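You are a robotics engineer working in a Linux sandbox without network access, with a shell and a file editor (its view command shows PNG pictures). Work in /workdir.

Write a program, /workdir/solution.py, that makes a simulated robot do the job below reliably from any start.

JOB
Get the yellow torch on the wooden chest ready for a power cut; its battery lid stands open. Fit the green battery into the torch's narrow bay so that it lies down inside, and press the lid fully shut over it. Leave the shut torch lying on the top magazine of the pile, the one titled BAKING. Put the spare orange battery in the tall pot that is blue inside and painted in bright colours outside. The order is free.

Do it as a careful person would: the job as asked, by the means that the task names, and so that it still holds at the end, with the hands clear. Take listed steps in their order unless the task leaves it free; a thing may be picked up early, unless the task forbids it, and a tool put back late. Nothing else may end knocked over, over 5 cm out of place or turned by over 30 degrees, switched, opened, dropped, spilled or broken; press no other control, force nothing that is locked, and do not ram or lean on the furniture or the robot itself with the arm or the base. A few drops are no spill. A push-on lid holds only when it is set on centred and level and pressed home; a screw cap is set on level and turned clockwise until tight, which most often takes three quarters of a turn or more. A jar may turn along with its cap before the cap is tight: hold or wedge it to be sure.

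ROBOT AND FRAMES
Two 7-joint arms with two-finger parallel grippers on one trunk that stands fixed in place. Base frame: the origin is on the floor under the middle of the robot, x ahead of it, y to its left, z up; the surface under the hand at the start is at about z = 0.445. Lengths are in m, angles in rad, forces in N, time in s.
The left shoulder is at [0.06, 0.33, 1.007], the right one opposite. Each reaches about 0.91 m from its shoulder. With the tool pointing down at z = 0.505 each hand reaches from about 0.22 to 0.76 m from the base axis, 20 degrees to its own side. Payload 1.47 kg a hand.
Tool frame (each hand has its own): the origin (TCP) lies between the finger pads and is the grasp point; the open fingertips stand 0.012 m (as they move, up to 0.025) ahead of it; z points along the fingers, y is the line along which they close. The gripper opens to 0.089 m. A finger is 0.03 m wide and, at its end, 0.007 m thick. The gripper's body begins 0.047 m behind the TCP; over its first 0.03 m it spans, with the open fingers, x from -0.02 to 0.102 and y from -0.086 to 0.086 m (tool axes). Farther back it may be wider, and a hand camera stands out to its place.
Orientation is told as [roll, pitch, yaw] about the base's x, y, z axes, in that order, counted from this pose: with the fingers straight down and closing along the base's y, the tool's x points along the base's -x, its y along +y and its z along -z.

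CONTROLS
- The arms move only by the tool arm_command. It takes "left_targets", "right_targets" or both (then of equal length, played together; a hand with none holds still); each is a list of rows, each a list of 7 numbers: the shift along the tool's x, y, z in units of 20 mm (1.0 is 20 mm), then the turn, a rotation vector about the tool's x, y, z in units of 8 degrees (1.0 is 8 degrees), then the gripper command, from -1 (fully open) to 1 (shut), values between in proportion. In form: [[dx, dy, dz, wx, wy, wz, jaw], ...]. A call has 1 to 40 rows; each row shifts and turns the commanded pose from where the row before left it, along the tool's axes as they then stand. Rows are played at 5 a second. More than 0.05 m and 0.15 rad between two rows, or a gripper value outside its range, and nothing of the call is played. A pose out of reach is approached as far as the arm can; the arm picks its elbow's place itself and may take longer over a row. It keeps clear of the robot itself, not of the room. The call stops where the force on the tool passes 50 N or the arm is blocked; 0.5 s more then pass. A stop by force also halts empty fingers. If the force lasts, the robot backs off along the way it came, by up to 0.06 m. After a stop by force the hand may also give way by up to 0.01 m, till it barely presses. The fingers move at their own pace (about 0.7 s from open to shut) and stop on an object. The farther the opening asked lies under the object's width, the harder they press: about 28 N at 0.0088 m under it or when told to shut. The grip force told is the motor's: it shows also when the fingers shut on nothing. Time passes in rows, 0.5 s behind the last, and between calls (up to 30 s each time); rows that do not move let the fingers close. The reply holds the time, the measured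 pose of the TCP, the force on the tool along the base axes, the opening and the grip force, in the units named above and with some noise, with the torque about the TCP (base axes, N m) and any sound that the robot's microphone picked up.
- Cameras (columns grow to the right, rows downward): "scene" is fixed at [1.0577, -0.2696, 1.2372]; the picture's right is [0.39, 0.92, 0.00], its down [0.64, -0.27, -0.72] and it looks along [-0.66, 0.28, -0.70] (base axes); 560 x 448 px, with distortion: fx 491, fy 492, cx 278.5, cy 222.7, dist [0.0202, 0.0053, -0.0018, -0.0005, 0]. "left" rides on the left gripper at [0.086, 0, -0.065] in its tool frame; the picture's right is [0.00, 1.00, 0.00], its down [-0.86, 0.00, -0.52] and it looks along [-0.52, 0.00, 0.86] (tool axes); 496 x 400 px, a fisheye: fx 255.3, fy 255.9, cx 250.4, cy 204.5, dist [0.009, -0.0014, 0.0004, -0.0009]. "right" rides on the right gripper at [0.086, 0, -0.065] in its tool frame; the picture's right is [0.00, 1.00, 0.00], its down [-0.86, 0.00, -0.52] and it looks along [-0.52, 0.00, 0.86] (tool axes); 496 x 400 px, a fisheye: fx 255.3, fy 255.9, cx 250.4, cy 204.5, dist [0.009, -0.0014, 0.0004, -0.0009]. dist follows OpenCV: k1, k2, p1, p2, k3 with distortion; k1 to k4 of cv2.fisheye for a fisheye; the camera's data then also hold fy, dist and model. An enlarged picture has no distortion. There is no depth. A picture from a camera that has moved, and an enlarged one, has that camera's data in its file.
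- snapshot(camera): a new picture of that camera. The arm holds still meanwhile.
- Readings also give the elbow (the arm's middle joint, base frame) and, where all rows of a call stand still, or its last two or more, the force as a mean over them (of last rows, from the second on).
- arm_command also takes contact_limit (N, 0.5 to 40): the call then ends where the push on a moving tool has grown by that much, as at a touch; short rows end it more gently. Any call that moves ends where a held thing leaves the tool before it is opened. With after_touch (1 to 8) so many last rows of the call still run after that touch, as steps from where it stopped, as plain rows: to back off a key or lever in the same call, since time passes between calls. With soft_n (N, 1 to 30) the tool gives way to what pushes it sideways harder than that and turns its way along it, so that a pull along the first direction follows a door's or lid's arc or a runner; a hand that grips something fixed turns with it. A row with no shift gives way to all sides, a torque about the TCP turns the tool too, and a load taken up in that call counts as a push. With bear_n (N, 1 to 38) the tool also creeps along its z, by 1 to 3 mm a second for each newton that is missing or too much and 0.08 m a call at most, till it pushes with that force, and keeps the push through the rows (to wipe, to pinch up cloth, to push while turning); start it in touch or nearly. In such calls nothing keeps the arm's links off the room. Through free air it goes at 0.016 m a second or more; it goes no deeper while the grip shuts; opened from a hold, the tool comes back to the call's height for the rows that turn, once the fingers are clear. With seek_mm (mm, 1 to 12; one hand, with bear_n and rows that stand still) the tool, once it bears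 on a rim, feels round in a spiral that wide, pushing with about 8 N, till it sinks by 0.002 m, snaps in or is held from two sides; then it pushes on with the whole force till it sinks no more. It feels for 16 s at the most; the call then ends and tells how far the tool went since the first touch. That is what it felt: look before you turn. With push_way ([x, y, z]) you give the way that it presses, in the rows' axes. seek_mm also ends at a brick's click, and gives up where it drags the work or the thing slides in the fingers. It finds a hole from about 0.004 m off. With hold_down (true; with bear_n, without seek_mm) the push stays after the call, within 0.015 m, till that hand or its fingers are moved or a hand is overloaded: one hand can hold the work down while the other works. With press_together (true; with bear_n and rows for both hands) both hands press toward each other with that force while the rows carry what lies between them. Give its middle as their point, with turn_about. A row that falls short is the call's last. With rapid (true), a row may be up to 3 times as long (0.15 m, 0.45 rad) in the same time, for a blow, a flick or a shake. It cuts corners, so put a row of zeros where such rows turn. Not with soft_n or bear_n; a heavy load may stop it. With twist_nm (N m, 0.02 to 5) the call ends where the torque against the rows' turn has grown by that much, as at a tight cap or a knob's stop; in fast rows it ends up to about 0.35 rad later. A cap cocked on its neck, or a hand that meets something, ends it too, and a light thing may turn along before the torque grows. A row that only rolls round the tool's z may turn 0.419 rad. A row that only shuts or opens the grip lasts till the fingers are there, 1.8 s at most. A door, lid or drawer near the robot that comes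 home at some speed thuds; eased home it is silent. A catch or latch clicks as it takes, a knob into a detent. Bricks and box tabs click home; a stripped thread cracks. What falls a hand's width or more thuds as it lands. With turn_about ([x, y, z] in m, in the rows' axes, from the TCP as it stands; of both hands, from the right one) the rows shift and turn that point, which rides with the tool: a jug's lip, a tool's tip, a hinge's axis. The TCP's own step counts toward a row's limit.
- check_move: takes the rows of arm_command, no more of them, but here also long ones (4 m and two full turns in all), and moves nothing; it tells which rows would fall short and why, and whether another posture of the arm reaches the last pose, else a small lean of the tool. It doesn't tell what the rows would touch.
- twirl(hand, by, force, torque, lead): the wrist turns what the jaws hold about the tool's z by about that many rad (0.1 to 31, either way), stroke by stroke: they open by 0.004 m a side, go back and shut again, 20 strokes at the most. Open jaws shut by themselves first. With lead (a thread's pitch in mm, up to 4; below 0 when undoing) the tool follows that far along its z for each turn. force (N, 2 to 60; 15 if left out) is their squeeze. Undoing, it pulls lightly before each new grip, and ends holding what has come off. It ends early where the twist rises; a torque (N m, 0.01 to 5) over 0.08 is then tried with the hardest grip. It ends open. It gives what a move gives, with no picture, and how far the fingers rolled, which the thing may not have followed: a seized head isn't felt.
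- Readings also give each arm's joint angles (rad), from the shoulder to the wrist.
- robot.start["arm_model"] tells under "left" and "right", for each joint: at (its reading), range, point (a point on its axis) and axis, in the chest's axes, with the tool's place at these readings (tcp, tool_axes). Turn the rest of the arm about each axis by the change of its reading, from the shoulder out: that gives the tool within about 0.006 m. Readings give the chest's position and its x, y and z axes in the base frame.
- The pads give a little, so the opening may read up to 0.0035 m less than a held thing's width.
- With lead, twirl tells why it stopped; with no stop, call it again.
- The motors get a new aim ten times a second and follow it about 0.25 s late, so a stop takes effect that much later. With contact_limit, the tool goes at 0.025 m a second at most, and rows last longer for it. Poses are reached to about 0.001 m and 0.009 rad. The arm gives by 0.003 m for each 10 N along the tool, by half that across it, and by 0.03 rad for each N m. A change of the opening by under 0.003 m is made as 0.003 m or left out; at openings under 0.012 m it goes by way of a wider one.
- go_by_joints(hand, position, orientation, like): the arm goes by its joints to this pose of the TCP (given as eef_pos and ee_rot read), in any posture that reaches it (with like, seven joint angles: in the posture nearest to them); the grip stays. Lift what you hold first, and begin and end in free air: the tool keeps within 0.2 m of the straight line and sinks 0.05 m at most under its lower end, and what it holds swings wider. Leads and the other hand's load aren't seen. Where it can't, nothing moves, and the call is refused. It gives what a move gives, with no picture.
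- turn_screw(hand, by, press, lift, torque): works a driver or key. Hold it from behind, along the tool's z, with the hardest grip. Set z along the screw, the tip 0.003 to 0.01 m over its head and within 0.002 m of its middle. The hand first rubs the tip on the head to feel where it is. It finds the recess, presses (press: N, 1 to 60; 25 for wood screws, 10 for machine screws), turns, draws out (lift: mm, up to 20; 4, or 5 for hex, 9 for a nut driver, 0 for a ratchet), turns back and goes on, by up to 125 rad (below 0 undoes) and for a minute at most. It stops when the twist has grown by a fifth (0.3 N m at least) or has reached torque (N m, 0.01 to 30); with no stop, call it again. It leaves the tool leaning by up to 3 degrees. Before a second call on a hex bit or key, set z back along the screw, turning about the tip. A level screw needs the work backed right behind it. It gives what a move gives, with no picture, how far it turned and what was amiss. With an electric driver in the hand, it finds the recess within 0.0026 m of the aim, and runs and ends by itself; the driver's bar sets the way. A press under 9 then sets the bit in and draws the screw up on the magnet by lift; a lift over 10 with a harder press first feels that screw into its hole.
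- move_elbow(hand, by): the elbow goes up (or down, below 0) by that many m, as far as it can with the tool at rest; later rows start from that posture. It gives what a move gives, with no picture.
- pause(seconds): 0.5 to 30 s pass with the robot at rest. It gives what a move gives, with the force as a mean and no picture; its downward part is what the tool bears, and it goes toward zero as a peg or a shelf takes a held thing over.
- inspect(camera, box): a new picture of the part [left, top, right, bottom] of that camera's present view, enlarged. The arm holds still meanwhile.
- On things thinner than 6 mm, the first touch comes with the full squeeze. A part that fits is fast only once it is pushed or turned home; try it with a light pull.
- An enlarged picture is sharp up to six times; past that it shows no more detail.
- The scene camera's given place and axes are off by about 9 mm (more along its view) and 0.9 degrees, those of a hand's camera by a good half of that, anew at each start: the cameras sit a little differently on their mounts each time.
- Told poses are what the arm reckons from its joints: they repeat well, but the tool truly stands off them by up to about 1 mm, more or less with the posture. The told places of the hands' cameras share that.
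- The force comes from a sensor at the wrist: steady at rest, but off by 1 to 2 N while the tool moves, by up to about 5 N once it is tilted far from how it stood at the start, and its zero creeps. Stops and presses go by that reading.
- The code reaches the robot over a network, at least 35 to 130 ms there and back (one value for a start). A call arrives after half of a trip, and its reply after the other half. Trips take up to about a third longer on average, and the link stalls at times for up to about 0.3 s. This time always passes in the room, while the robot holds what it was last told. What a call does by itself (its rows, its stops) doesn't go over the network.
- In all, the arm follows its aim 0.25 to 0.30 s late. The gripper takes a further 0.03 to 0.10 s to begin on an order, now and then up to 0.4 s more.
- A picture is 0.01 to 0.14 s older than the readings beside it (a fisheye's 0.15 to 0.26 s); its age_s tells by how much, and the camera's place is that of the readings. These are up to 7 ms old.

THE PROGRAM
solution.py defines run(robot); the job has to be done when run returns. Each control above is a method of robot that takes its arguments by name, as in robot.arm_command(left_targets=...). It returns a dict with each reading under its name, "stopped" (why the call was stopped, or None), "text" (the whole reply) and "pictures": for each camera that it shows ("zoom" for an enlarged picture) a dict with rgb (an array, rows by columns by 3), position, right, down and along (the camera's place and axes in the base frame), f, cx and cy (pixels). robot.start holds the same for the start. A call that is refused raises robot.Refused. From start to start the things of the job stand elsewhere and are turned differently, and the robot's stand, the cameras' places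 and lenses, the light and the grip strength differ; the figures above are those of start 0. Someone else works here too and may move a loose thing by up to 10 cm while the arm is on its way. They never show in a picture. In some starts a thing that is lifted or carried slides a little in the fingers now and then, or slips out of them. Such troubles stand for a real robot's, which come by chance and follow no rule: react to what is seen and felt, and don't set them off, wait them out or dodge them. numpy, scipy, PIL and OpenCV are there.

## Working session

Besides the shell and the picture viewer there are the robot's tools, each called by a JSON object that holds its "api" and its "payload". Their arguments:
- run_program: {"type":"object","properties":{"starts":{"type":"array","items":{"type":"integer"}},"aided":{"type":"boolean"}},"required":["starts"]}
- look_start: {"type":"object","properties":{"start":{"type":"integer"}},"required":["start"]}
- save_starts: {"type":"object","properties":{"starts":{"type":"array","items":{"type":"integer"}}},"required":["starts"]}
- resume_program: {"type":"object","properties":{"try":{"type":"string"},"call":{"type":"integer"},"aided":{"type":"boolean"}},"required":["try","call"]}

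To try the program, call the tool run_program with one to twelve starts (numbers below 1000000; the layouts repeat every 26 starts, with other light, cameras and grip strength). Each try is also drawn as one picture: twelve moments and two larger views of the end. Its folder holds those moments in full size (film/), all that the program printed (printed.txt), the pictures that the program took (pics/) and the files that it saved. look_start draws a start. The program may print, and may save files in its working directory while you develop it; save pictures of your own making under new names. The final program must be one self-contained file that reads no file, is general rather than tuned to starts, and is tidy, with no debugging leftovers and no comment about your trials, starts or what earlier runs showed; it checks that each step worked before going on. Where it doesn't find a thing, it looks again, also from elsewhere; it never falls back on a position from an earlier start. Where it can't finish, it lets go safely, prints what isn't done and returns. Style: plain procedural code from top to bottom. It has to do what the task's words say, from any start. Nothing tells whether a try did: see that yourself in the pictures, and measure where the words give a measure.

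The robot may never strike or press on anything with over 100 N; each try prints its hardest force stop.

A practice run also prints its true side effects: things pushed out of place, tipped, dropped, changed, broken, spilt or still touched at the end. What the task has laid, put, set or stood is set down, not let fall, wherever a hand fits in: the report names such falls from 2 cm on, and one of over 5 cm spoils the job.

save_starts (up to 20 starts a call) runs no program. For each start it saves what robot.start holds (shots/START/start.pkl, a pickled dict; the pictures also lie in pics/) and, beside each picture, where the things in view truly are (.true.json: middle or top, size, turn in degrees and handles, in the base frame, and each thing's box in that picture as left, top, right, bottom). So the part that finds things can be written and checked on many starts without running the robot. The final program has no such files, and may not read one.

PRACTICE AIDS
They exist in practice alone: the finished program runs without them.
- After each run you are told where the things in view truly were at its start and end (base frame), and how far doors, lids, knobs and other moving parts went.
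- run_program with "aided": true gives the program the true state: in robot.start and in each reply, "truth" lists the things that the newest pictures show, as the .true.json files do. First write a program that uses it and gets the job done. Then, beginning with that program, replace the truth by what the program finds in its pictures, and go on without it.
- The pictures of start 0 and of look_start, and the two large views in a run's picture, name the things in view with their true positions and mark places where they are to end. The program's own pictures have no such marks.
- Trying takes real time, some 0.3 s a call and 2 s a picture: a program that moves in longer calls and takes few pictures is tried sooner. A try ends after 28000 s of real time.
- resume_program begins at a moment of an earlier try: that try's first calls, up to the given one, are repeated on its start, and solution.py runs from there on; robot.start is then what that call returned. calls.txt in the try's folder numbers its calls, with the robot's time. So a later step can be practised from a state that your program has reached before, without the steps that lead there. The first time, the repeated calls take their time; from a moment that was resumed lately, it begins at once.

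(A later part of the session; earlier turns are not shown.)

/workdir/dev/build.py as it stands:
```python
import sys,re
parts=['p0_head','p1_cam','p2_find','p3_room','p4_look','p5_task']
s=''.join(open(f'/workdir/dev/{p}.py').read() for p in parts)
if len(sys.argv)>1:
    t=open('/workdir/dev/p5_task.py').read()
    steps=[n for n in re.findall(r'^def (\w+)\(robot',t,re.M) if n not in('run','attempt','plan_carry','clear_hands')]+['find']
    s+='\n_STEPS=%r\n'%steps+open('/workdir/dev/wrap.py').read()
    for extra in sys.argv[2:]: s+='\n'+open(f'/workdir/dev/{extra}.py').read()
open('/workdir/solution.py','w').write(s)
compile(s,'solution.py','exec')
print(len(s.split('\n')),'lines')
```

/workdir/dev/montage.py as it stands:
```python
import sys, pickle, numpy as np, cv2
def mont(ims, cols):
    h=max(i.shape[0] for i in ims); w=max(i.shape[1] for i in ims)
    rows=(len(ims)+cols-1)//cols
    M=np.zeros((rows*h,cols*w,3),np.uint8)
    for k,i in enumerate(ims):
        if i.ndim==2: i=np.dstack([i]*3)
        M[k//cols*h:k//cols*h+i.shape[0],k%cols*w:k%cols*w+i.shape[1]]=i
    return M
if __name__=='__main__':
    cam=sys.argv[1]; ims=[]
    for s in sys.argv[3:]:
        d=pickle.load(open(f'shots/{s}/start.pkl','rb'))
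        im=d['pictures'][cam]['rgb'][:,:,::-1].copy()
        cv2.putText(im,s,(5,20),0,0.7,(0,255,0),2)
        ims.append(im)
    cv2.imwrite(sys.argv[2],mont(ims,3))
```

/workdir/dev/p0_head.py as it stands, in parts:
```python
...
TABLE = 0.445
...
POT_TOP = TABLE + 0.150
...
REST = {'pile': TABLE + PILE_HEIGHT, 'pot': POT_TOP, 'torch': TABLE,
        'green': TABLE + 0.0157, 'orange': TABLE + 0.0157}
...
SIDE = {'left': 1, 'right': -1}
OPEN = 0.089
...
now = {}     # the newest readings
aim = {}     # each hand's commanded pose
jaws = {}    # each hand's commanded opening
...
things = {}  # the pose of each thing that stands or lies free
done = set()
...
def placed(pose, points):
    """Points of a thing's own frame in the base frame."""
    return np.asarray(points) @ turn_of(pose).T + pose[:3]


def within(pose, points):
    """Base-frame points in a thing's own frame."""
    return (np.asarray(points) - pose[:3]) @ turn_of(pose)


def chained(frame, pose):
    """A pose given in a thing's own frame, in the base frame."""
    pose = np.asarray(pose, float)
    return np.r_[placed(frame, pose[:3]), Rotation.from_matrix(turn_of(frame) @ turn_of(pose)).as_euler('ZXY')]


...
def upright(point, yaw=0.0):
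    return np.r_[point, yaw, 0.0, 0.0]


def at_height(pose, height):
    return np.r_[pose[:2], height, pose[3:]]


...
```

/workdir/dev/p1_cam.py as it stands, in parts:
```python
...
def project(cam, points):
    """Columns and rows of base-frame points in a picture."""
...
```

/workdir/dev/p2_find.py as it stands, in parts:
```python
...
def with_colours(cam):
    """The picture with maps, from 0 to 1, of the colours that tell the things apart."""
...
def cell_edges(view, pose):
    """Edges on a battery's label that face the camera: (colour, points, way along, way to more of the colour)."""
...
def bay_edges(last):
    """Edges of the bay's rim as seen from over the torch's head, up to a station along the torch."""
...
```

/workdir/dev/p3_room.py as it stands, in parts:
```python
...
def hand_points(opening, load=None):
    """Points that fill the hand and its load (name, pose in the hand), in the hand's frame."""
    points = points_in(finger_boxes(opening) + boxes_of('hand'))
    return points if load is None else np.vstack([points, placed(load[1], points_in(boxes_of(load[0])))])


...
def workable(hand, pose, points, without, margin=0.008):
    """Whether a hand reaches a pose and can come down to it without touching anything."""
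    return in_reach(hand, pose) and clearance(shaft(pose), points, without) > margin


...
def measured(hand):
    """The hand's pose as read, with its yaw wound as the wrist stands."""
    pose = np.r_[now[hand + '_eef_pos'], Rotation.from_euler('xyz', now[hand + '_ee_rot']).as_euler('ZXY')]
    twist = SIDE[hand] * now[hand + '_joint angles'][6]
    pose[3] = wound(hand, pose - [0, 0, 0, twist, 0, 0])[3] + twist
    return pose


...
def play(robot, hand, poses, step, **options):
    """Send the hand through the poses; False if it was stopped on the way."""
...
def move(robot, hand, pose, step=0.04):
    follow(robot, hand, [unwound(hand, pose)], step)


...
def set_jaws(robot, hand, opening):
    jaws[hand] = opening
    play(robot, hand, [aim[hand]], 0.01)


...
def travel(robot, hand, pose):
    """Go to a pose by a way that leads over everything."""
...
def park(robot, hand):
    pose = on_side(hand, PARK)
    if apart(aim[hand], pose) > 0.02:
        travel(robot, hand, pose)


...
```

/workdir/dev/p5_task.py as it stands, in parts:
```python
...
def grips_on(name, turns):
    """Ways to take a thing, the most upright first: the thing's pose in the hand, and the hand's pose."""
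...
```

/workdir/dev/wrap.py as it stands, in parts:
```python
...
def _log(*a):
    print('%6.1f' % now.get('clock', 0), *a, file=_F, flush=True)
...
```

```bash
cd /workdir && cut -c1-210 runs/010_start0/log.txt | head -75
```

```text
   0.0 == survey_chest
   3.6    #2 r n15 [399.3 -460.3 849.9 | -91.7 0.1 0.1] F [0.1, 0.0, 0.5] w 0.089 
   5.7    #4 l n7 [439.9 200.3 819.9 | 25.8 0.1 0.1] F [-0.2, 0.0, 0.2] w 0.089 
   6.8    #6 truth r[0.69, -0.061, 0.461]/-134.0/0 lid 100.0 t[0.471, 0.049, 0.473]/-114.0/0 r[0.596, -0.106, 0.461]/64.0/0 p[0.458, -0.235, 0.52]/95.0/0
  10.4    #8 l n14 [499.4 0.3 720.1 | 108.6 0.0 -0.4] F [-0.4, 0.1, 0.2] w 0.089 
  11.5    #10 truth r[0.69, -0.061, 0.461]/-134.0/0 lid 100.0 t[0.471, 0.049, 0.473]/-114.0/0 r[0.596, -0.106, 0.461]/64.0/0 p[0.458, -0.235, 0.52]/95.0/0
  15.2    #12 l n15 [559.9 169.4 770.1 | 200.6 0.2 0.1] F [-0.3, -0.3, 0.3] w 0.089 
  16.4    #14 truth r[0.69, -0.061, 0.461]/-134.0/0 lid 100.0 t[0.471, 0.049, 0.473]/-114.0/0 r[0.596, -0.106, 0.461]/64.0/0 p[0.458, -0.235, 0.52]/95.0/0
  19.5    #16 l n12 [459.5 240.0 709.9 | 269.3 0.1 0.2] F [-0.2, 0.1, 0.2] w 0.089 
  20.7    #18 truth r[0.69, -0.061, 0.461]/-134.0/0 lid 100.0 t[0.471, 0.049, 0.473]/-114.0/0 r[0.596, -0.106, 0.461]/64.0/0 p[0.458, -0.235, 0.52]/95.0/0
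  20.7   mount [1.7 -4.1 14.9 | -0.0 0.1 0.1] 523
  27.6    #20 l n26 [400.8 460.5 849.7 | 91.8 0.0 0.1] F [-0.1, 0.0, 0.3] w 0.089 
  30.4    #22 r n11 [440.3 -200.0 819.9 | -25.9 -0.1 0.2] F [0.0, -0.9, 0.1] w 0.089 
  31.6    #24 truth r[0.69, -0.061, 0.461]/-134.0/0 lid 100.0 t[0.471, 0.049, 0.473]/-114.0/0 r[0.596, -0.106, 0.461]/64.0/0 p[0.458, -0.235, 0.52]/95.0/0
  35.1    #26 r n14 [499.6 -0.2 719.7 | -109.0 -0.3 -0.2] F [-0.1, 0.0, -0.2] w 0.089 
  36.2    #28 truth r[0.69, -0.061, 0.461]/-134.0/0 lid 100.0 t[0.471, 0.049, 0.473]/-114.0/0 r[0.596, -0.106, 0.461]/64.0/0 p[0.458, -0.235, 0.52]/95.0/0
  39.9    #30 r n15 [559.9 -170.1 769.6 | -200.5 0.0 0.0] F [0.2, 0.2, 0.2] w 0.089 
  41.1    #32 truth r[0.69, -0.061, 0.461]/-134.0/0 lid 100.0 t[0.471, 0.049, 0.473]/-114.0/0 r[0.596, -0.106, 0.461]/64.0/0 p[0.458, -0.235, 0.52]/95.0/0
  44.2    #34 r n12 [459.4 -240.8 709.5 | -269.1 -0.1 0.0] F [-0.1, -0.3, 0.1] w 0.089 
  45.3    #36 truth r[0.69, -0.061, 0.461]/-134.0/0 lid 100.0 t[0.471, 0.049, 0.473]/-114.0/0 r[0.596, -0.106, 0.461]/64.0/0 p[0.458, -0.235, 0.52]/95.0/0
  45.3   mount [2.6 0.8 -0.5 | -0.1 -0.4 0.9] 600
  45.3   search pile 8  0.65 [517.9 291.9 482.5 | 3.3 0.0 0.0] err(1.1 2.1 3.5 | -177.7) tilt 0 0.3s
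  45.3   search pot 8  0.95 [456.7 -233.7 595.0 | 0.0 0.0 0.0] err(1.2 -1.4 75.0 | 175.0) tilt 0 0.1s
  45.3   search torch 8  0.92 [471.9 49.8 445.0 | 332.8 0.0 0.0] err(0.5 1.1 0.0 | -3.2) tilt 0 0.4s
  45.3   search green 8  0.94 [685.8 -65.7 460.7 | 315.5 0.0 0.0] err(0.3 -6.3 -0.3 | -0.5) tilt 0 0.3s
  45.3   search orange 8  0.94 [593.9 -104.6 460.7 | 155.6 0.0 0.0] err(2.5 -0.4 -0.3 | 1.6) tilt 0 0.6s
  45.3 == pot_orange
  45.3 == carry_or_relay orange
  45.3   plan orange ('right', '[0.0 0.0 13.5 | -0.0 0.0 0.0]', '[456.7 -233.7 556.0 | 150.0 0.0 0.0]') 0.0s
  45.3 == pick_up right orange
  50.9    #39 r n11 [593.7 -104.5 658.8 | -204.5 0.2 0.2] F [0.0, 0.0, 0.2] w 0.089 
  52.1    #41 truth r[0.69, -0.061, 0.461]/-134.0/0 lid 100.0 t[0.471, 0.049, 0.473]/-114.0/0 r[0.596, -0.106, 0.461]/64.0/0 p[0.458, -0.235, 0.52]/95.0/0
  52.1   search pot 1  0.53 [459.3 -233.3 595.0 | 0.0 0.0 0.0] err(-1.4 -1.6 75.0 | 175.0) tilt 0 0.0s
  52.1   search orange 1  0.95 [595.6 -104.0 460.7 | 151.9 0.0 0.0] err(1.2 -1.6 -0.3 | -2.1) tilt 0 0.1s
  53.8    #42 r n4 [595.1 -104.6 533.9 | -208.0 0.1 -0.2] F [-0.2, -0.4, 0.0] w 0.0499 
  55.0    #44 truth r[0.69, -0.061, 0.461]/-134.0/0 lid 100.0 t[0.471, 0.049, 0.473]/-114.0/0 r[0.596, -0.106, 0.461]/64.0/0 p[0.458, -0.235, 0.52]/95.0/0
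  55.0   search pot 1  0.00 [0.0 0.0 595.0 | 0.0 0.0 0.0] err(435.8 -274.0 75.0 | 175.0) tilt 0 0.0s
  55.0   search orange 1  0.97 [595.8 -105.9 460.7 | 153.3 0.0 0.0] err(0.2 -0.0 -0.3 | -0.7) tilt 0 0.1s
  55.0   fit pale 1.00 [594.7 -106.2 460.7 | 153.8 0.0 0.0] change [0.9 0.8 -0.0 | 0.5 0.0 0.0] err(1.1 0.8 -0.3 | -0.2) tilt 0
  56.0    #46 r n1 [594.7 -106.2 519.2 | -206.5 0.0 -0.2] F [0.4, -0.2, 0.4] w 0.0499 
  59.0    #47 r n12 [594.3 -106.3 473.8 | -206.5 0.0 -0.2] F [0.1, -0.3, 0.2] w 0.0499 
  60.2    #48 r n1 [594.1 -106.4 473.8 | -206.5 0.1 -0.2] F [0.1, -0.2, 0.9] w 0.0326 
  61.6    #49 r n4 [594.6 -106.3 498.5 | -206.5 0.1 -0.2] F [0.0, -0.3, -0.7] w 0.0326 
  64.4    #51 r n11 [456.4 -234.3 680.3 | -210.0 0.1 -0.1] F [0.6, -0.3, -0.4] w 0.0326 
  65.6    #53 truth r[0.69, -0.061, 0.461]/-134.0/0 lid 100.0 t[0.471, 0.049, 0.473]/-114.0/0 r[0.457, -0.234, 0.667]/60.0/1 p[0.458, -0.235, 0.52]/95.0/0
  65.6   search pot 1  0.71 [457.0 -234.1 595.0 | 0.0 0.0 0.0] err(0.9 -1.0 75.0 | 175.0) tilt 0 0.0s
  65.6 !! pot_orange the pot is not where it was
  65.6 == put_down right
  65.6 == carry_low right
  66.9    #55 r n3 [459.6 -239.9 680.0 | -209.9 0.0 -0.1] F [0.1, 0.2, -1.1] w 0.0326 
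  69.2    #56 r n10 [467.1 -240.5 563.4 | -210.3 0.4 1.1] F [-0.8, 1.4, 3.5] w 0.0326 stopped in row 9 (right hand): the force on the tool passed its limit at 75 N (the reading
  70.8 !! put_down the right hand was stopped: stopped in row 9 (right hand): the force on the tool passed its limit at 75 N (the readings are from after the stop); the commanded pose is now the measured one
  72.1    #58 r n3 [465.9 -241.5 659.8 | -210.4 0.2 1.3] F [-0.2, -0.2, -0.5] w 0.0326 
  72.1 == put_down right
  72.1 == carry_low right
  73.4    #60 r n3 [459.3 -240.8 659.8 | -210.4 -0.2 0.3] F [-0.2, -0.6, -0.8] w 0.0326 
  75.5    #61 r n9 [467.0 -241.4 563.7 | -210.7 0.3 1.7] F [-0.1, 0.6, 0.5] w 0.0326 stopped in row 8 (right hand): the force on the tool passed its limit at 62 N (the reading
  77.0 !! put_down the right hand was stopped: stopped in row 8 (right hand): the force on the tool passed its limit at 62 N (the readings are from after the stop); the commanded pose is now the measured one
  78.3    #63 r n3 [466.8 -242.4 659.6 | -210.7 0.2 1.6] F [0.0, -0.3, -0.8] w 0.0326 
  78.3 == put_down right
  78.3 == carry_low right
  79.6    #65 r n3 [459.7 -240.0 659.4 | -210.6 -0.4 -0.1] F [0.4, -0.2, -0.6] w 0.0326 
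  81.5    #66 r n9 [461.7 -240.7 563.7 | -210.6 0.0 0.2] F [0.1, 0.5, 0.9] w 0.0326 stopped in row 7 (right hand): the force on the tool passed its limit at 50 N (the reading
  83.0 !! put_down the right hand was stopped: stopped in row 7 (right hand): the force on the tool passed its limit at 50 N (the readings are from after the stop); the commanded pose is now the measured one
  84.4    #68 r n3 [460.6 -241.8 660.7 | -210.6 -0.2 0.1] F [0.2, -0.3, -0.2] w 0.0326 
  84.4 == put_down right
  84.4 == carry_low right
  85.6    #70 r n3 [459.4 -239.8 660.7 | -210.6 -0.2 0.1] F [0.0, -0.2, -0.5] w 0.0326 
  87.7    #71 r n9 [467.8 -242.1 563.7 | -211.1 -0.2 1.7] F [0.2, -0.1, 1.7] w 0.0326 stopped in row 8 (right hand): the force on the tool passed its limit at 66 N (the reading
  89.3 !! put_down the right hand was stopped: stopped in row 8 (right hand): the force on the tool passed its limit at 66 N (the readings are from after the stop); the commanded pose is now the measured one
  90.6    #73 r n3 [466.8 -242.0 659.4 | -211.0 0.1 1.7] F [0.5, -0.2, -0.7] w 0.0326 
  90.6 == put_down right
  90.6 == carry_low right
  91.9    #75 r n3 [459.7 -240.3 659.2 | -211.0 0.3 0.0] F [0.1, -0.3, -0.5] w 0.0326 
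  94.0    #76 r n9 [466.4 -241.2 563.4 | -211.3 0.5 1.5] F [0.3, 0.6, 0.0] w 0.0326 stopped in row 8 (right hand): the force on the tool passed its limit at 61 N (the reading
```

```bash
cd /workdir && grep -n "==" runs/010_start6/log.txt | head -30; awk '/== set_in_bay/{f=1} f' runs/010_start6/log.txt | cut -c1-200 | head -60
```

```text
1:   0.0 == survey_chest
27:  52.5 == pot_orange
28:  52.5 == carry_or_relay orange
30:  52.5 == pick_up right orange
49:  78.8 == let_go right
53:  82.5 == pot_holds_orange right
57:  85.3 == set_in_bay
58:  85.3 == hands_for_torch
59:  85.3 == carry_or_relay green
61:  85.3 == pick_up right green
86: 110.9 == put_down right
87: 110.9 == carry_low right
91: 119.9 == let_go right
95: 124.3 == set_in_bay
96: 124.3 == hands_for_torch
97: 124.3 == carry_or_relay green
99: 124.3 == pick_up right green
124: 146.0 == put_down right
125: 146.0 == carry_low right
129: 155.1 == let_go right
133: 159.3 == set_in_bay
134: 159.3 == hands_for_torch
135: 159.3 == carry_or_relay green
137: 159.3 == pick_up right green
153: 175.6 == let_go right
157: 178.9 == set_in_bay
158: 178.9 == find
168: 198.0 == hands_for_torch
169: 198.0 == carry_or_relay green
171: 198.0 == pick_up right green
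  85.3 == set_in_bay
  85.3 == hands_for_torch
  85.3 == carry_or_relay green
  85.3   plan green ('right', '[0.0 0.0 13.5 | -0.0 0.0 0.0]', '[389.9 1.5 497.6 | -29.5 0.0 0.0]') 0.0s
  85.3 == pick_up right green
  88.3    #64 r n9 [542.1 -237.7 660.4 | -188.8 -0.1 -0.1] F [-0.2, -0.1, -0.3] w 0.0888 
  89.5    #66 truth r[0.541, -0.237, 0.461]/82.0/0 lid 100.0 t[0.369, 0.013, 0.473]/-121.0/0 r[0.334, -0.163, 0.465]/30.0/36 p[0.335, -0.163, 0.52]/121.0/0
  89.5   search pot 1  0.29 [508.4 -167.5 595.0 | 0.0 0.0 0.0] err(-146.4 93.2 75.0 | 149.0) tilt 0 0.0s
  89.5   search green 1  1.00 [540.5 -238.8 460.7 | 173.4 0.0 0.0] err(0.2 1.9 -0.3 | 1.4) tilt 0 0.1s
  91.2    #67 r n4 [541.5 -238.9 534.4 | -186.7 -0.1 -0.1] F [-0.1, -0.2, -0.4] w 0.05 
  92.4    #69 truth r[0.541, -0.237, 0.461]/82.0/0 lid 100.0 t[0.369, 0.013, 0.473]/-121.0/0 r[0.334, -0.163, 0.465]/30.0/36 p[0.335, -0.163, 0.52]/121.0/0
  92.4   search pot 1  0.00 [0.0 0.0 595.0 | 0.0 0.0 0.0] err(203.2 -312.3 75.0 | 149.0) tilt 0 0.0s
  92.4   search green 1  0.99 [541.2 -237.6 460.7 | 171.1 0.0 0.0] err(-0.2 0.6 -0.3 | -0.9) tilt 0 0.0s
  92.4   fit pale 1.00 [540.4 -238.3 461.0 | 172.0 0.0 0.0] change [0.7 0.8 0.3 | 0.9 0.0 0.0] err(0.5 1.4 -0.0 | -0.0) tilt 0
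  93.6    #71 r n1 [541.9 -238.0 519.9 | -187.7 -0.1 -0.1] F [0.3, 0.4, -0.2] w 0.05 
  96.7    #72 r n12 [541.5 -238.3 473.9 | -187.7 -0.1 -0.1] F [0.1, 0.4, -0.2] w 0.05 
  97.7    #73 r n1 [541.4 -238.3 474.0 | -187.7 -0.1 -0.1] F [-0.3, 0.0, -0.4] w 0.0328 
  99.1    #74 r n4 [539.4 -238.4 498.5 | -188.2 -0.1 -0.1] F [0.1, 0.0, -1.1] w 0.0328 
 105.5    #76 r n28 [390.1 2.7 659.3 | -30.0 0.0 0.0] F [0.0, -0.1, -1.1] w 0.0328 
 106.7    #78 truth r[0.391, 0.002, 0.646]/-120.0/1 lid 100.0 t[0.369, 0.013, 0.473]/-121.0/0 r[0.334, -0.163, 0.465]/30.0/36 p[0.335, -0.163, 0.52]/121.0/0
 106.7   search pot 1  0.95 [336.3 -161.9 595.0 | 0.0 0.0 0.0] err(-1.6 -0.2 75.0 | 149.0) tilt 0 0.0s
 106.7   search torch 1  1.00 [368.8 12.5 445.0 | 329.5 0.0 0.0] err(0.1 -0.6 0.0 | 0.5) tilt 0 0.1s
 108.2    #79 r n3 [386.3 3.3 600.7 | -30.6 -0.1 0.0] F [0.1, 0.2, -1.0] w 0.0324 
 109.4    #81 truth r[0.386, 0.002, 0.587]/-121.0/6 lid 100.0 t[0.369, 0.013, 0.473]/-121.0/0 r[0.334, -0.163, 0.465]/30.0/36 p[0.335, -0.163, 0.52]/121.0/0
 109.4   fit pale 0.52 [385.9 2.8 588.7 | -30.6 -0.1 -0.5] change [-0.1 -0.2 1.7 | 0.0 0.0 -0.6] err(-0.5 0.6 1.7 | 0.4) tilt 6
 109.4   fit pale 0.52 [386.7 2.3 588.8 | -30.6 -0.1 -1.8] change [-4.2 -0.2 1.7 | 0.0 0.0 -1.9] err(0.4 0.6 1.8 | 0.4) tilt 6
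 109.4   fit pale 0.44 [379.2 5.7 586.1 | -30.6 -0.1 4.1] change [-2.3 -1.1 -1.0 | 0.0 0.0 4.0] err(-7.7 -0.3 -0.9 | 0.4) tilt 6
 109.4 !! set_in_bay the green battery has shifted in the fingers
 110.9    #83 r n2 [386.4 3.4 659.7 | -30.6 -0.1 0.1] F [0.1, 0.1, -1.0] w 0.0324 
 110.9 == put_down right
 110.9 == carry_low right
 113.1    #85 r n7 [520.3 39.4 659.3 | -30.6 -0.1 0.1] F [0.0, 0.1, -1.2] w 0.032 
 115.5    #86 r n9 [521.6 40.3 494.7 | -30.6 0.0 0.0] F [0.3, 0.1, -0.8] w 0.032 
 118.7    #87 r n17 [521.0 40.0 475.1 | -30.6 -0.1 0.0] F [0.0, 0.1, -1.0] w 0.0316 stopped in row 13 (right hand): the force on the tool changed by as much as was asked; the
 119.9 == let_go right
 121.1    #89 r n1 [520.2 39.6 475.2 | -30.6 -0.1 0.0] F [0.1, 0.0, -0.2] w 0.0496 
 122.7    #90 r n4 [520.4 39.5 515.3 | -30.6 -0.1 0.0] F [0.0, 0.1, -0.4] w 0.0496 
 124.3    #91 r n4 [520.4 40.1 660.5 | -30.6 -0.1 0.0] F [0.0, 0.1, -0.3] w 0.0496 
 124.3 == set_in_bay
 124.3 == hands_for_torch
 124.3 == carry_or_relay green
 124.3   plan green ('right', '[0.0 0.0 13.5 | -0.0 0.0 0.0]', '[386.0 2.3 497.6 | -30.5 0.0 0.0]') 0.0s
 124.3 == pick_up right green
 126.2    #94 r n3 [519.4 39.6 660.2 | -30.6 -0.1 0.0] F [-0.1, 0.1, -0.3] w 0.0888 
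 127.4    #96 truth r[0.518, 0.036, 0.461]/-121.0/0 lid 100.0 t[0.369, 0.013, 0.473]/-121.0/0 r[0.334, -0.163, 0.465]/30.0/36 p[0.335, -0.163, 0.52]/121.0/0
 127.4   search pot 1  0.26 [421.6 -63.1 595.0 | 0.0 0.0 0.0] err(-125.6 -41.0 75.0 | 149.0) tilt 0 0.0s
 127.4   search green 1  1.00 [518.3 34.3 460.7 | 328.1 0.0 0.0] err(1.1 -1.3 -0.3 | -0.9) tilt 0 0.0s
 129.2    #97 r n4 [517.6 34.3 534.4 | -32.2 -0.2 -0.1] F [-0.2, 0.0, -0.5] w 0.0496 
 130.4    #99 truth r[0.518, 0.036, 0.461]/-121.0/0 lid 100.0 t[0.369, 0.013, 0.473]/-121.0/0 r[0.334, -0.163, 0.465]/30.0/36 p[0.335, -0.163, 0.52]/121.0/0
 130.4   search pot 1  0.00 [0.0 0.0 595.0 | 0.0 0.0 0.0] err(203.2 -312.3 75.0 | 149.0) tilt 0 0.0s
 130.4   search green 1  0.99 [518.3 34.8 460.7 | 327.2 0.0 0.0] err(0.9 -0.9 -0.3 | -1.8) tilt 0 0.0s
 130.4   fit pale 1.00 [519.0 35.4 460.9 | -30.6 0.0 0.0] change [0.3 1.0 0.2 | 2.2 0.0 0.0] err(1.2 0.0 -0.1 | 0.4) tilt 0
 131.8    #101 r n1 [518.9 35.1 519.9 | -30.9 0.0 -0.2] F [-0.2, -0.1, -0.1] w 0.0496 
 134.8    #102 r n12 [518.9 35.3 474.4 | -30.9 0.0 -0.2] F [0.1, 0.1, -0.1] w 0.0496 
 136.3    #103 r n1 [518.9 35.2 474.5 | -30.9 -0.1 -0.2] F [0.2, 0.2, -0.1] w 0.0328 
 137.8    #104 r n4 [518.4 34.8 499.3 | -30.9 -0.1 -0.2] F [-0.2, -0.2, -1.6] w 0.0328 
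 140.5    #106 r n10 [385.5 3.0 660.6 | -30.9 0.0 -0.2] F [-0.1, -0.2, -1.0] w 0.0324 
 141.8    #108 truth r[0.385, 0.003, 0.646]/-121.0/6 lid 100.0 t[0.369, 0.013, 0.473]/-121.0/0 r[0.334, -0.163, 0.465]/30.0/36 p[0.335, -0.163, 0.52]/121.0/0
 141.8   search pot 1  0.95 [336.0 -161.7 595.0 | 0.0 0.0 0.0] err(-1.5 -0.6 75.0 | 149.0) tilt 0 0.0s
 141.8   search torch 1  1.00 [368.9 12.8 445.0 | 329.1 0.0 0.0] err(0.0 -0.2 0.0 | 0.1) tilt 0 0.1s
```

```bash
cd /workdir && awk '/== set_in_bay/{f=1} f' runs/010_start6/log.txt | sed -n '61,150p' | grep -v "search pot\|search [gto].* [48] \|1[26] " | sed 's/r\[0.334.*//' | cut -c1-190 | head -70; sed -n 27,56p runs/010_start6/log.txt | grep -v "search" | cut -c1-180
```

```text
 143.2    #109 r n3 [385.7 3.4 601.3 | -30.9 0.0 -0.2] F [-0.1, -0.1, -1.1] w 0.0324 
 144.4    #111 truth r[0.385, 0.003, 0.587]/-121.0/6 lid 100.0 t[0.369, 0.013, 0.473]/-121.0/0 
 144.4   fit pale 0.54 [384.1 3.8 588.8 | -30.8 -0.0 -0.3] change [-1.6 -0.2 0.6 | 0.0 0.0 -0.1] err(-1.2 0.3 1.8 | 0.2) tilt 6
 144.4   fit pale 0.54 [384.8 3.4 588.8 | -30.8 -0.0 -1.4] change [-5.8 -0.2 0.6 | 0.0 0.0 -1.2] err(-0.4 0.3 1.8 | 0.2) tilt 6
 144.4   fit pale 0.33 [379.9 5.4 587.8 | -30.7 -0.0 -2.1] change [-1.0 -1.0 -0.3 | 0.2 0.0 -1.9] err(-5.6 -0.6 0.8 | 0.3) tilt 6
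 144.4 !! set_in_bay the green battery has shifted in the fingers
 146.0    #113 r n2 [385.3 3.2 660.6 | -30.9 -0.1 -0.2] F [0.2, 0.1, -1.2] w 0.0324 
 146.0 == put_down right
 146.0 == carry_low right
 148.1    #115 r n7 [518.9 40.6 660.2 | -30.9 -0.1 -0.1] F [0.0, 0.3, -1.1] w 0.0324 
 153.8    #117 r n17 [519.2 39.8 475.5 | -30.9 -0.1 -0.2] F [-0.3, -0.5, 1.1] w 0.0324 stopped in row 13 (right hand): the force on the tool changed by as much as was asked; the
 155.1 == let_go right
 156.3    #119 r n1 [519.3 39.9 475.4 | -30.9 0.0 -0.2] F [0.0, 0.3, -0.1] w 0.0504 
 157.8    #120 r n4 [518.7 39.3 514.9 | -30.9 -0.1 -0.2] F [0.0, -0.1, -0.4] w 0.0504 
 159.3    #121 r n4 [519.6 40.2 660.8 | -30.9 0.1 -0.2] F [0.3, 0.1, 0.0] w 0.0504 
 159.3 == set_in_bay
 159.3 == hands_for_torch
 159.3 == carry_or_relay green
 159.3   plan green ('right', '[0.0 0.0 13.5 | -0.0 0.0 0.0]', '[386.1 2.6 497.6 | -30.9 0.0 0.0]') 0.0s
 159.3 == pick_up right green
 161.3    #124 r n3 [520.3 40.6 660.3 | -30.9 0.0 -0.2] F [0.0, 0.1, -0.2] w 0.0888 
 162.5    #126 truth r[0.519, 0.042, 0.461]/-121.0/0 lid 100.0 t[0.369, 0.013, 0.473]/-121.0/0 
 162.5   search green 1  1.00 [518.5 39.3 460.7 | 326.7 0.0 0.0] err(0.9 -2.5 -0.3 | -2.3) tilt 0 0.0s
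 164.3    #127 r n4 [518.7 39.0 533.7 | -33.6 -0.1 0.2] F [0.2, 0.0, -0.7] w 0.05 
 165.5    #129 truth r[0.519, 0.042, 0.461]/-121.0/0 lid 100.0 t[0.369, 0.013, 0.473]/-121.0/0 
 165.5   search green 1  0.99 [519.3 40.8 460.7 | 327.2 0.0 0.0] err(0.9 -0.9 -0.3 | -1.8) tilt 0 0.0s
 165.5   fit pale 1.00 [520.0 41.4 460.9 | -30.9 0.0 0.0] change [0.3 1.0 0.2 | 2.0 0.0 0.0] err(1.1 0.0 -0.1 | 0.1) tilt 0
 166.6    #131 r n1 [521.1 41.8 519.3 | -31.3 0.1 0.1] F [0.2, 0.3, -0.1] w 0.05 
 170.9    #133 r n1 [520.3 41.7 474.1 | -31.3 0.1 0.1] F [0.1, 0.2, -0.3] w 0.0328 
 172.4    #134 r n4 [520.0 42.0 498.8 | -31.3 0.1 0.1] F [0.2, 0.1, -1.3] w 0.0328 
 174.0    #136 r n10 [520.5 41.6 613.1 | -31.3 0.1 0.1] F [0.1, 0.1, -0.1] w 0.0 stopped in row 4 (right hand): the held thing left the tool; the commanded pose is now the
 175.6 !! set_in_bay the green slipped out of the fingers
 175.6 == let_go right
 176.4    #138 r n1 [520.4 41.6 613.1 | -31.3 0.1 0.1] F [0.0, 0.1, -0.2] w 0.0 
 178.1    #139 r n5 [520.2 41.6 652.9 | -31.3 0.0 0.2] F [0.1, -0.1, -0.4] w 0.0 
 178.9    #140 r n1 [520.2 41.7 659.7 | -31.3 0.1 0.1] F [-0.1, 0.0, -0.3] w 0.0 
 178.9 == set_in_bay
 178.9 == find
 182.3    #142 r n10 [439.9 -199.9 820.3 | -25.8 0.3 0.0] F [0.1, 0.3, -0.2] w 0.0888 
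 183.5    #144 truth r[0.519, 0.041, 0.461]/-126.0/36 lid 100.0 t[0.369, 0.013, 0.473]/-121.0/0 
 187.2    #146 r n14 [499.5 0.3 719.7 | -108.8 -0.2 0.2] F [-0.2, 0.4, -0.2] w 0.0888 
 188.4    #148 truth r[0.519, 0.041, 0.461]/-126.0/36 lid 100.0 t[0.369, 0.013, 0.473]/-121.0/0 
 192.3    #150 r n15 [559.9 -170.0 769.2 | -200.5 -0.3 0.0] F [0.1, 0.3, -0.2] w 0.0888 
 193.5    #152 truth r[0.519, 0.041, 0.461]/-126.0/36 lid 100.0 t[0.369, 0.013, 0.473]/-121.0/0 
 198.0    #156 truth r[0.519, 0.041, 0.461]/-126.0/36 lid 100.0 t[0.369, 0.013, 0.473]/-121.0/0 
 198.0 == hands_for_torch
 198.0 == carry_or_relay green
 198.0   plan green ('right', '[2.9 0.0 13.8 | -0.0 0.0 12.0]', '[386.1 2.6 497.6 | -30.9 0.0 0.0]') 0.0s
 198.0 == pick_up right green
 206.0    #159 r n34 [519.1 37.8 659.9 | -36.0 0.1 12.0] F [0.1, 0.0, -0.2] w 0.0888 
 207.2    #161 truth r[0.519, 0.041, 0.461]/-126.0/36 lid 100.0 t[0.369, 0.013, 0.473]/-121.0/0 
 207.2   search green 1  1.00 [517.8 40.1 460.7 | 324.8 0.0 0.0] err(-0.5 -1.5 -0.3 | 0.8) tilt 36 0.0s
 209.0    #162 r n4 [519.5 38.6 534.1 | -35.3 -0.1 12.0] F [-0.1, 0.2, -0.5] w 0.05 
 210.2    #164 truth r[0.519, 0.041, 0.461]/-126.0/36 lid 100.0 t[0.369, 0.013, 0.473]/-121.0/0 
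 210.2   search green 1  1.00 [517.3 40.1 460.7 | 323.0 0.0 0.0] err(-0.8 -1.7 -0.3 | -1.0) tilt 36 0.0s
 210.2   fit pale 1.00 [518.9 41.2 460.7 | -35.7 0.0 0.0] change [0.6 1.9 -0.0 | 1.3 0.0 0.0] err(-0.2 0.1 -0.3 | 0.3) tilt 36
 211.5    #166 r n1 [521.2 39.4 519.0 | -35.9 -0.1 12.0] F [-0.2, 0.1, -0.3] w 0.05 
 215.6    #168 r n1 [521.1 38.9 473.7 | -35.8 -0.1 12.0] F [-0.2, 0.1, 0.0] w 0.0328 
 217.0    #169 r n4 [520.8 39.1 498.7 | -35.9 -0.1 12.0] F [-0.4, -0.1, -1.4] w 0.0328 
 218.9    #171 r n10 [511.0 36.3 659.3 | -35.5 0.0 12.0] F [0.1, 0.3, 0.0] w 0.0 stopped in row 6 (right hand): the held thing left the tool; the commanded pose is now the
 220.6 !! set_in_bay the green slipped out of the fingers
 220.6 == let_go right
 221.4    #173 r n1 [510.9 36.4 659.1 | -35.4 -0.1 12.1] F [0.0, 0.3, -0.3] w 0.0 
 223.0    #174 r n5 [510.8 36.4 698.7 | -35.4 -0.1 12.0] F [0.2, 0.4, -0.4] w 0.0 
 223.0 == set_in_bay
 223.0 == find
 226.2    #176 r n9 [440.1 -199.9 819.8 | -25.9 0.1 0.1] F [0.1, 0.3, -0.2] w 0.0888 
 227.4    #178 truth r[0.553, 0.023, 0.475]/162.0/90 lid 100.0 t[0.369, 0.013, 0.473]/-121.0/0 
 231.1    #180 r n14 [500.0 -0.3 720.0 | -108.6 0.0 -0.1] F [0.0, 0.1, -0.2] w 0.0888 
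 232.3    #182 truth r[0.553, 0.023, 0.475]/162.0/90 lid 100.0 t[0.369, 0.013, 0.473]/-121.0/0 
  52.5 == pot_orange
  52.5 == carry_or_relay orange
  52.5   plan orange ('right', '[0.0 0.0 13.5 | -0.0 0.0 0.0]', '[334.4 -164.1 556.0 | 120.0 0.0 0.0]') 0.0s
  52.5 == pick_up right orange
  57.9    #39 r n6 [513.0 -103.3 659.0 | -245.7 0.0 0.3] F [0.0, -0.1, -0.3] w 0.0888 
  59.1    #41 truth r[0.541, -0.237, 0.461]/82.0/0 lid 100.0 t[0.369, 0.013, 0.473]/-121.0/0 r[0.512, -0.103, 0.461]/23.0/0 p[0.335, -0.163, 0.52]/121.0/0
  60.8    #42 r n4 [514.2 -102.8 534.3 | -246.9 -0.1 0.0] F [0.0, 0.2, -0.4] w 0.05 
  62.0    #44 truth r[0.541, -0.237, 0.461]/82.0/0 lid 100.0 t[0.369, 0.013, 0.473]/-121.0/0 r[0.512, -0.103, 0.461]/23.0/0 p[0.335, -0.163, 0.52]/121.0/0
  62.0   fit pale 1.00 [511.3 -103.3 460.9 | 112.9 0.0 0.0] change [0.4 1.2 0.2 | 2.7 0.0 0.0] err(0.0 0.7 -0.1 | -0.1) tilt 0
  63.3    #46 r n1 [510.3 -103.8 518.8 | -247.4 -0.1 -0.0] F [-0.1, 0.1, -0.4] w 0.05 
  66.3    #47 r n12 [510.1 -104.8 472.2 | -247.4 0.0 0.0] F [0.0, -0.2, -0.1] w 0.05 
  67.5    #48 r n1 [509.6 -105.2 472.8 | -247.4 -0.1 0.1] F [0.2, -0.4, -0.1] w 0.0328 
  69.0    #49 r n4 [509.7 -105.0 497.5 | -247.4 0.0 0.1] F [0.1, 0.0, -1.4] w 0.0328 
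  71.9    #51 r n11 [335.5 -164.4 680.5 | -239.8 0.1 -0.3] F [0.0, 0.0, -1.1] w 0.0328 
  73.2    #53 truth r[0.541, -0.237, 0.461]/82.0/0 lid 100.0 t[0.369, 0.013, 0.473]/-121.0/0 r[0.334, -0.163, 0.669]/30.0/2 p[0.335, -0.163, 0.52]/121.0/0
  74.1    #54 r n1 [334.9 -162.9 645.8 | -239.8 0.0 -0.3] F [0.4, -0.1, -1.1] w 0.0328 
  78.8    #55 r n20 [334.5 -163.3 569.6 | -239.8 0.1 -0.3] F [0.1, 0.0, -1.1] w 0.0328 
  78.8 == let_go right
  79.8    #56 r n1 [334.5 -163.3 569.7 | -239.8 0.1 -0.3] F [0.0, -0.1, -0.1] w 0.0376 
  81.5    #57 r n5 [334.8 -162.9 609.8 | -239.8 0.1 -0.3] F [0.0, 0.0, -0.3] w 0.0376 
  82.5    #58 r n2 [334.4 -164.0 661.0 | -239.8 0.1 -0.3] F [0.1, 0.0, -0.4] w 0.0376 
  82.5 == pot_holds_orange right
  84.1    #59 r n2 [304.6 -111.2 661.1 | -239.9 0.1 -0.3] F [0.0, -0.1, -0.3] w 0.0888 
  85.3    #61 truth r[0.541, -0.237, 0.461]/82.0/0 lid 100.0 t[0.369, 0.013, 0.473]/-121.0/0 r[0.334, -0.163, 0.465]/30.0/36 p[0.335, -0.163, 0.52]/121.0/0
```

```bash
cd /workdir && cat > dev/t_v.py <<'EOF'
import sys,pickle,time
exec(''.join(open(f'/workdir/dev/{f}.py').read() for f in ('p0_head','p1_cam','p2_find','p3_room','p4_look','p5_task')))
sys.path.insert(0,'/workdir/dev')
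from montage import mont
def f(p): return '[' + ' '.join('%.1f' % (v * 1000) for v in p[:3]) + '|' + ' '.join('%.1f' % np.degrees(v) for v in p[3:]) + ']'
def load(d): return pickle.load(open(f'/workdir/runs/{d}/views.pkl','rb'))['views']
def use(v):
    things.clear(); things.update(v['things']); done.clear(); done.update(v['done'])
    return with_colours(v['cam'])
def bgr(v): return v['cam']['rgb'][...,::-1].copy()
def dots(im,cam,P,c=(0,0,255)):
    for x,y in zip(*project(cam,P)): cv2.circle(im,(int(round(x)),int(round(y))),1,c,-1)
def label(im,t): cv2.putText(im,str(t),(5,18),0,0.6,(0,255,0),2); return im
if __name__=='__main__':
    V=load(sys.argv[1]); calls=[int(a) for a in sys.argv[2:]]
    if not calls: print([(v['call'],'z' if v['cam'].get('model')!='fisheye' else '') for v in V])
    else: cv2.imwrite('/workdir/dev/m1.png',mont([label(bgr(v),v['call']) for v in V if v['call'] in calls],3))
EOF
python dev/t_v.py 010_start6; python - <<'EOF'
import sys; sys.argv=['x']
exec(open('/workdir/dev/t_v.py').read().replace('__main__','no'))
ims=[]
for v in load('010_start6'):
    if v['loads'] and v['loads'][v['hand']][0]=='green' and v['cam'].get('model')!='fisheye':
        im=bgr(v); c=chained(v['pose'],v['loads'][v['hand']][1])
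        for e in cell_edges(v['cam'],c): dots(im,v['cam'],placed(c,e[1]))
        for e in bay_edges(.03): dots(im,v['cam'],placed(v['things']['torch'],e[1]),(255,0,0))
        ims.append(label(im,v['call']))
cv2.imwrite('/workdir/dev/m1.png',mont(ims[:3],3))
EOF
```

```text
[(41, ''), (44, ''), (45, 'z'), (53, ''), (61, ''), (66, ''), (69, ''), (70, 'z'), (78, ''), (81, ''), (82, 'z'), (96, ''), (99, ''), (100, 'z'), (108, ''), (111, ''), (112, 'z'), (126, ''), (129, ''), (130, 'z'), (161, ''), (164, ''), (165, 'z')]
```

View /workdir/dev/m1.png

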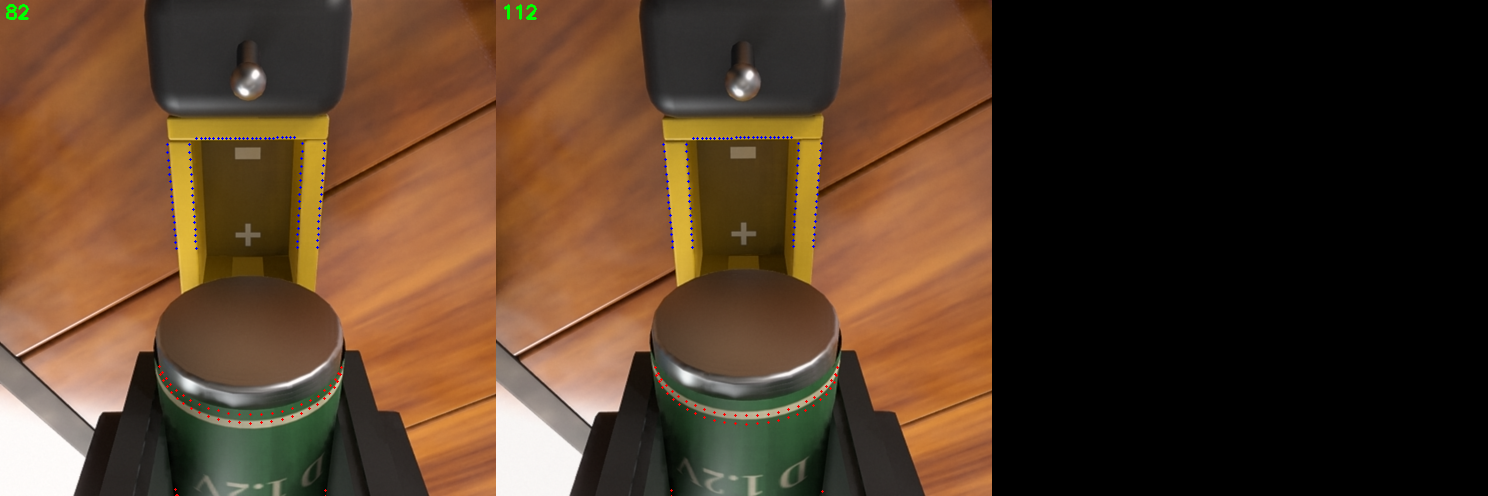

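```bash
cd /workdir && cat > dev/x_lift.py <<'EOF'
def run(robot):
    real=robot
    now.update(robot.start)
    for hand in SIDE: aim[hand], jaws[hand] = measured(hand), OPEN
    h='right'; park(robot,'left')
    travel(robot,h,upright([0.55,-0.15,0.75],-0.3))
    def bats():
        r=robot.snapshot(camera=h); return [t for t in r['truth'] if t['name']=='rechargeable battery'],r['truth']
    B,T=bats()
    for t in T:
        if t['name']=='painted pot': things['pot']=upright([*t['centre'][:2],POT_TOP])
        if t['name']=='torch': things['torch']=upright([*t['centre'][:2],TABLE],np.radians(t['yaw']+90))
    last=None
    for k in range(12):
        B,T=bats()
        B=[b for b in B if b['centre'][2]<0.465 and b['centre'][2]>0.44]
        if last is not None: B.sort(key=lambda b:np.linalg.norm(np.subtract(b['centre'][:2],last)))
        got=None
        for b in B:
            P=upright([*b['centre'][:2],REST['green']],np.radians(b['yaw']+90))
            for ih,g in grips_on('green',[0,np.pi]):
                p=chained(P,g)
                if abs(p[5])<0.01 and abs(p[4])<0.1 and workable(h,p,hand_points(.05),[]): got=p;break
            if got is not None: break
        if got is None: _log('none'); break
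        last=b['centre'][:2]; jaws[h]=0.05
        travel(robot,h,at_height(got,0.52)) if k==0 or aim[h][2]>0.6 else move(robot,h,at_height(got,0.52))
        move(robot,h,got,0.01); set_jaws(robot,h,0.0)
        w0=now['right_opening']; t0=now['clock']; step=(0.04,0.008)[k%2]; o=[]
        def st():
            bb=min(bats()[0],key=lambda b:np.linalg.norm(np.subtract(b['centre'],now['right_eef_pos'])))
            d=within(measured(h),bb['centre'])*1e3
            o.append('t%.1f w%.1f (%.0f %.0f) %s;'%(now['clock']-t0,now['right_opening']*1e3,d[0],d[2],bb['tilt']))
        ok=play(robot,h,[at_height(aim[h],got[2]+0.025)],0.008)
        if ok: st(); ok=play(robot,h,[at_height(aim[h],0.66)],step)
        if ok: st(); ok=play(robot,h,[at_height(aim[h],got[2]+0.02)],step)
        if ok: st(); ok=play(robot,h,[at_height(aim[h],got[2]+0.001)],0.005)
        _log(k,'fast' if step>.02 else 'slow','roll %.0f'%np.degrees(got[4]),'w0',w0,'F',now['right_finger_force'],*o,'OK' if ok else 'LOST z %.3f t %.1f %s'%(now['right_eef_pos'][2],now['clock']-t0,now['stopped'][:20]))
        set_jaws(robot,h,0.05); move(robot,h,at_height(aim[h],0.54 if ok else 0.68))
EOF
python dev/build.py dev x_lift
```

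```text
1265 lines
```

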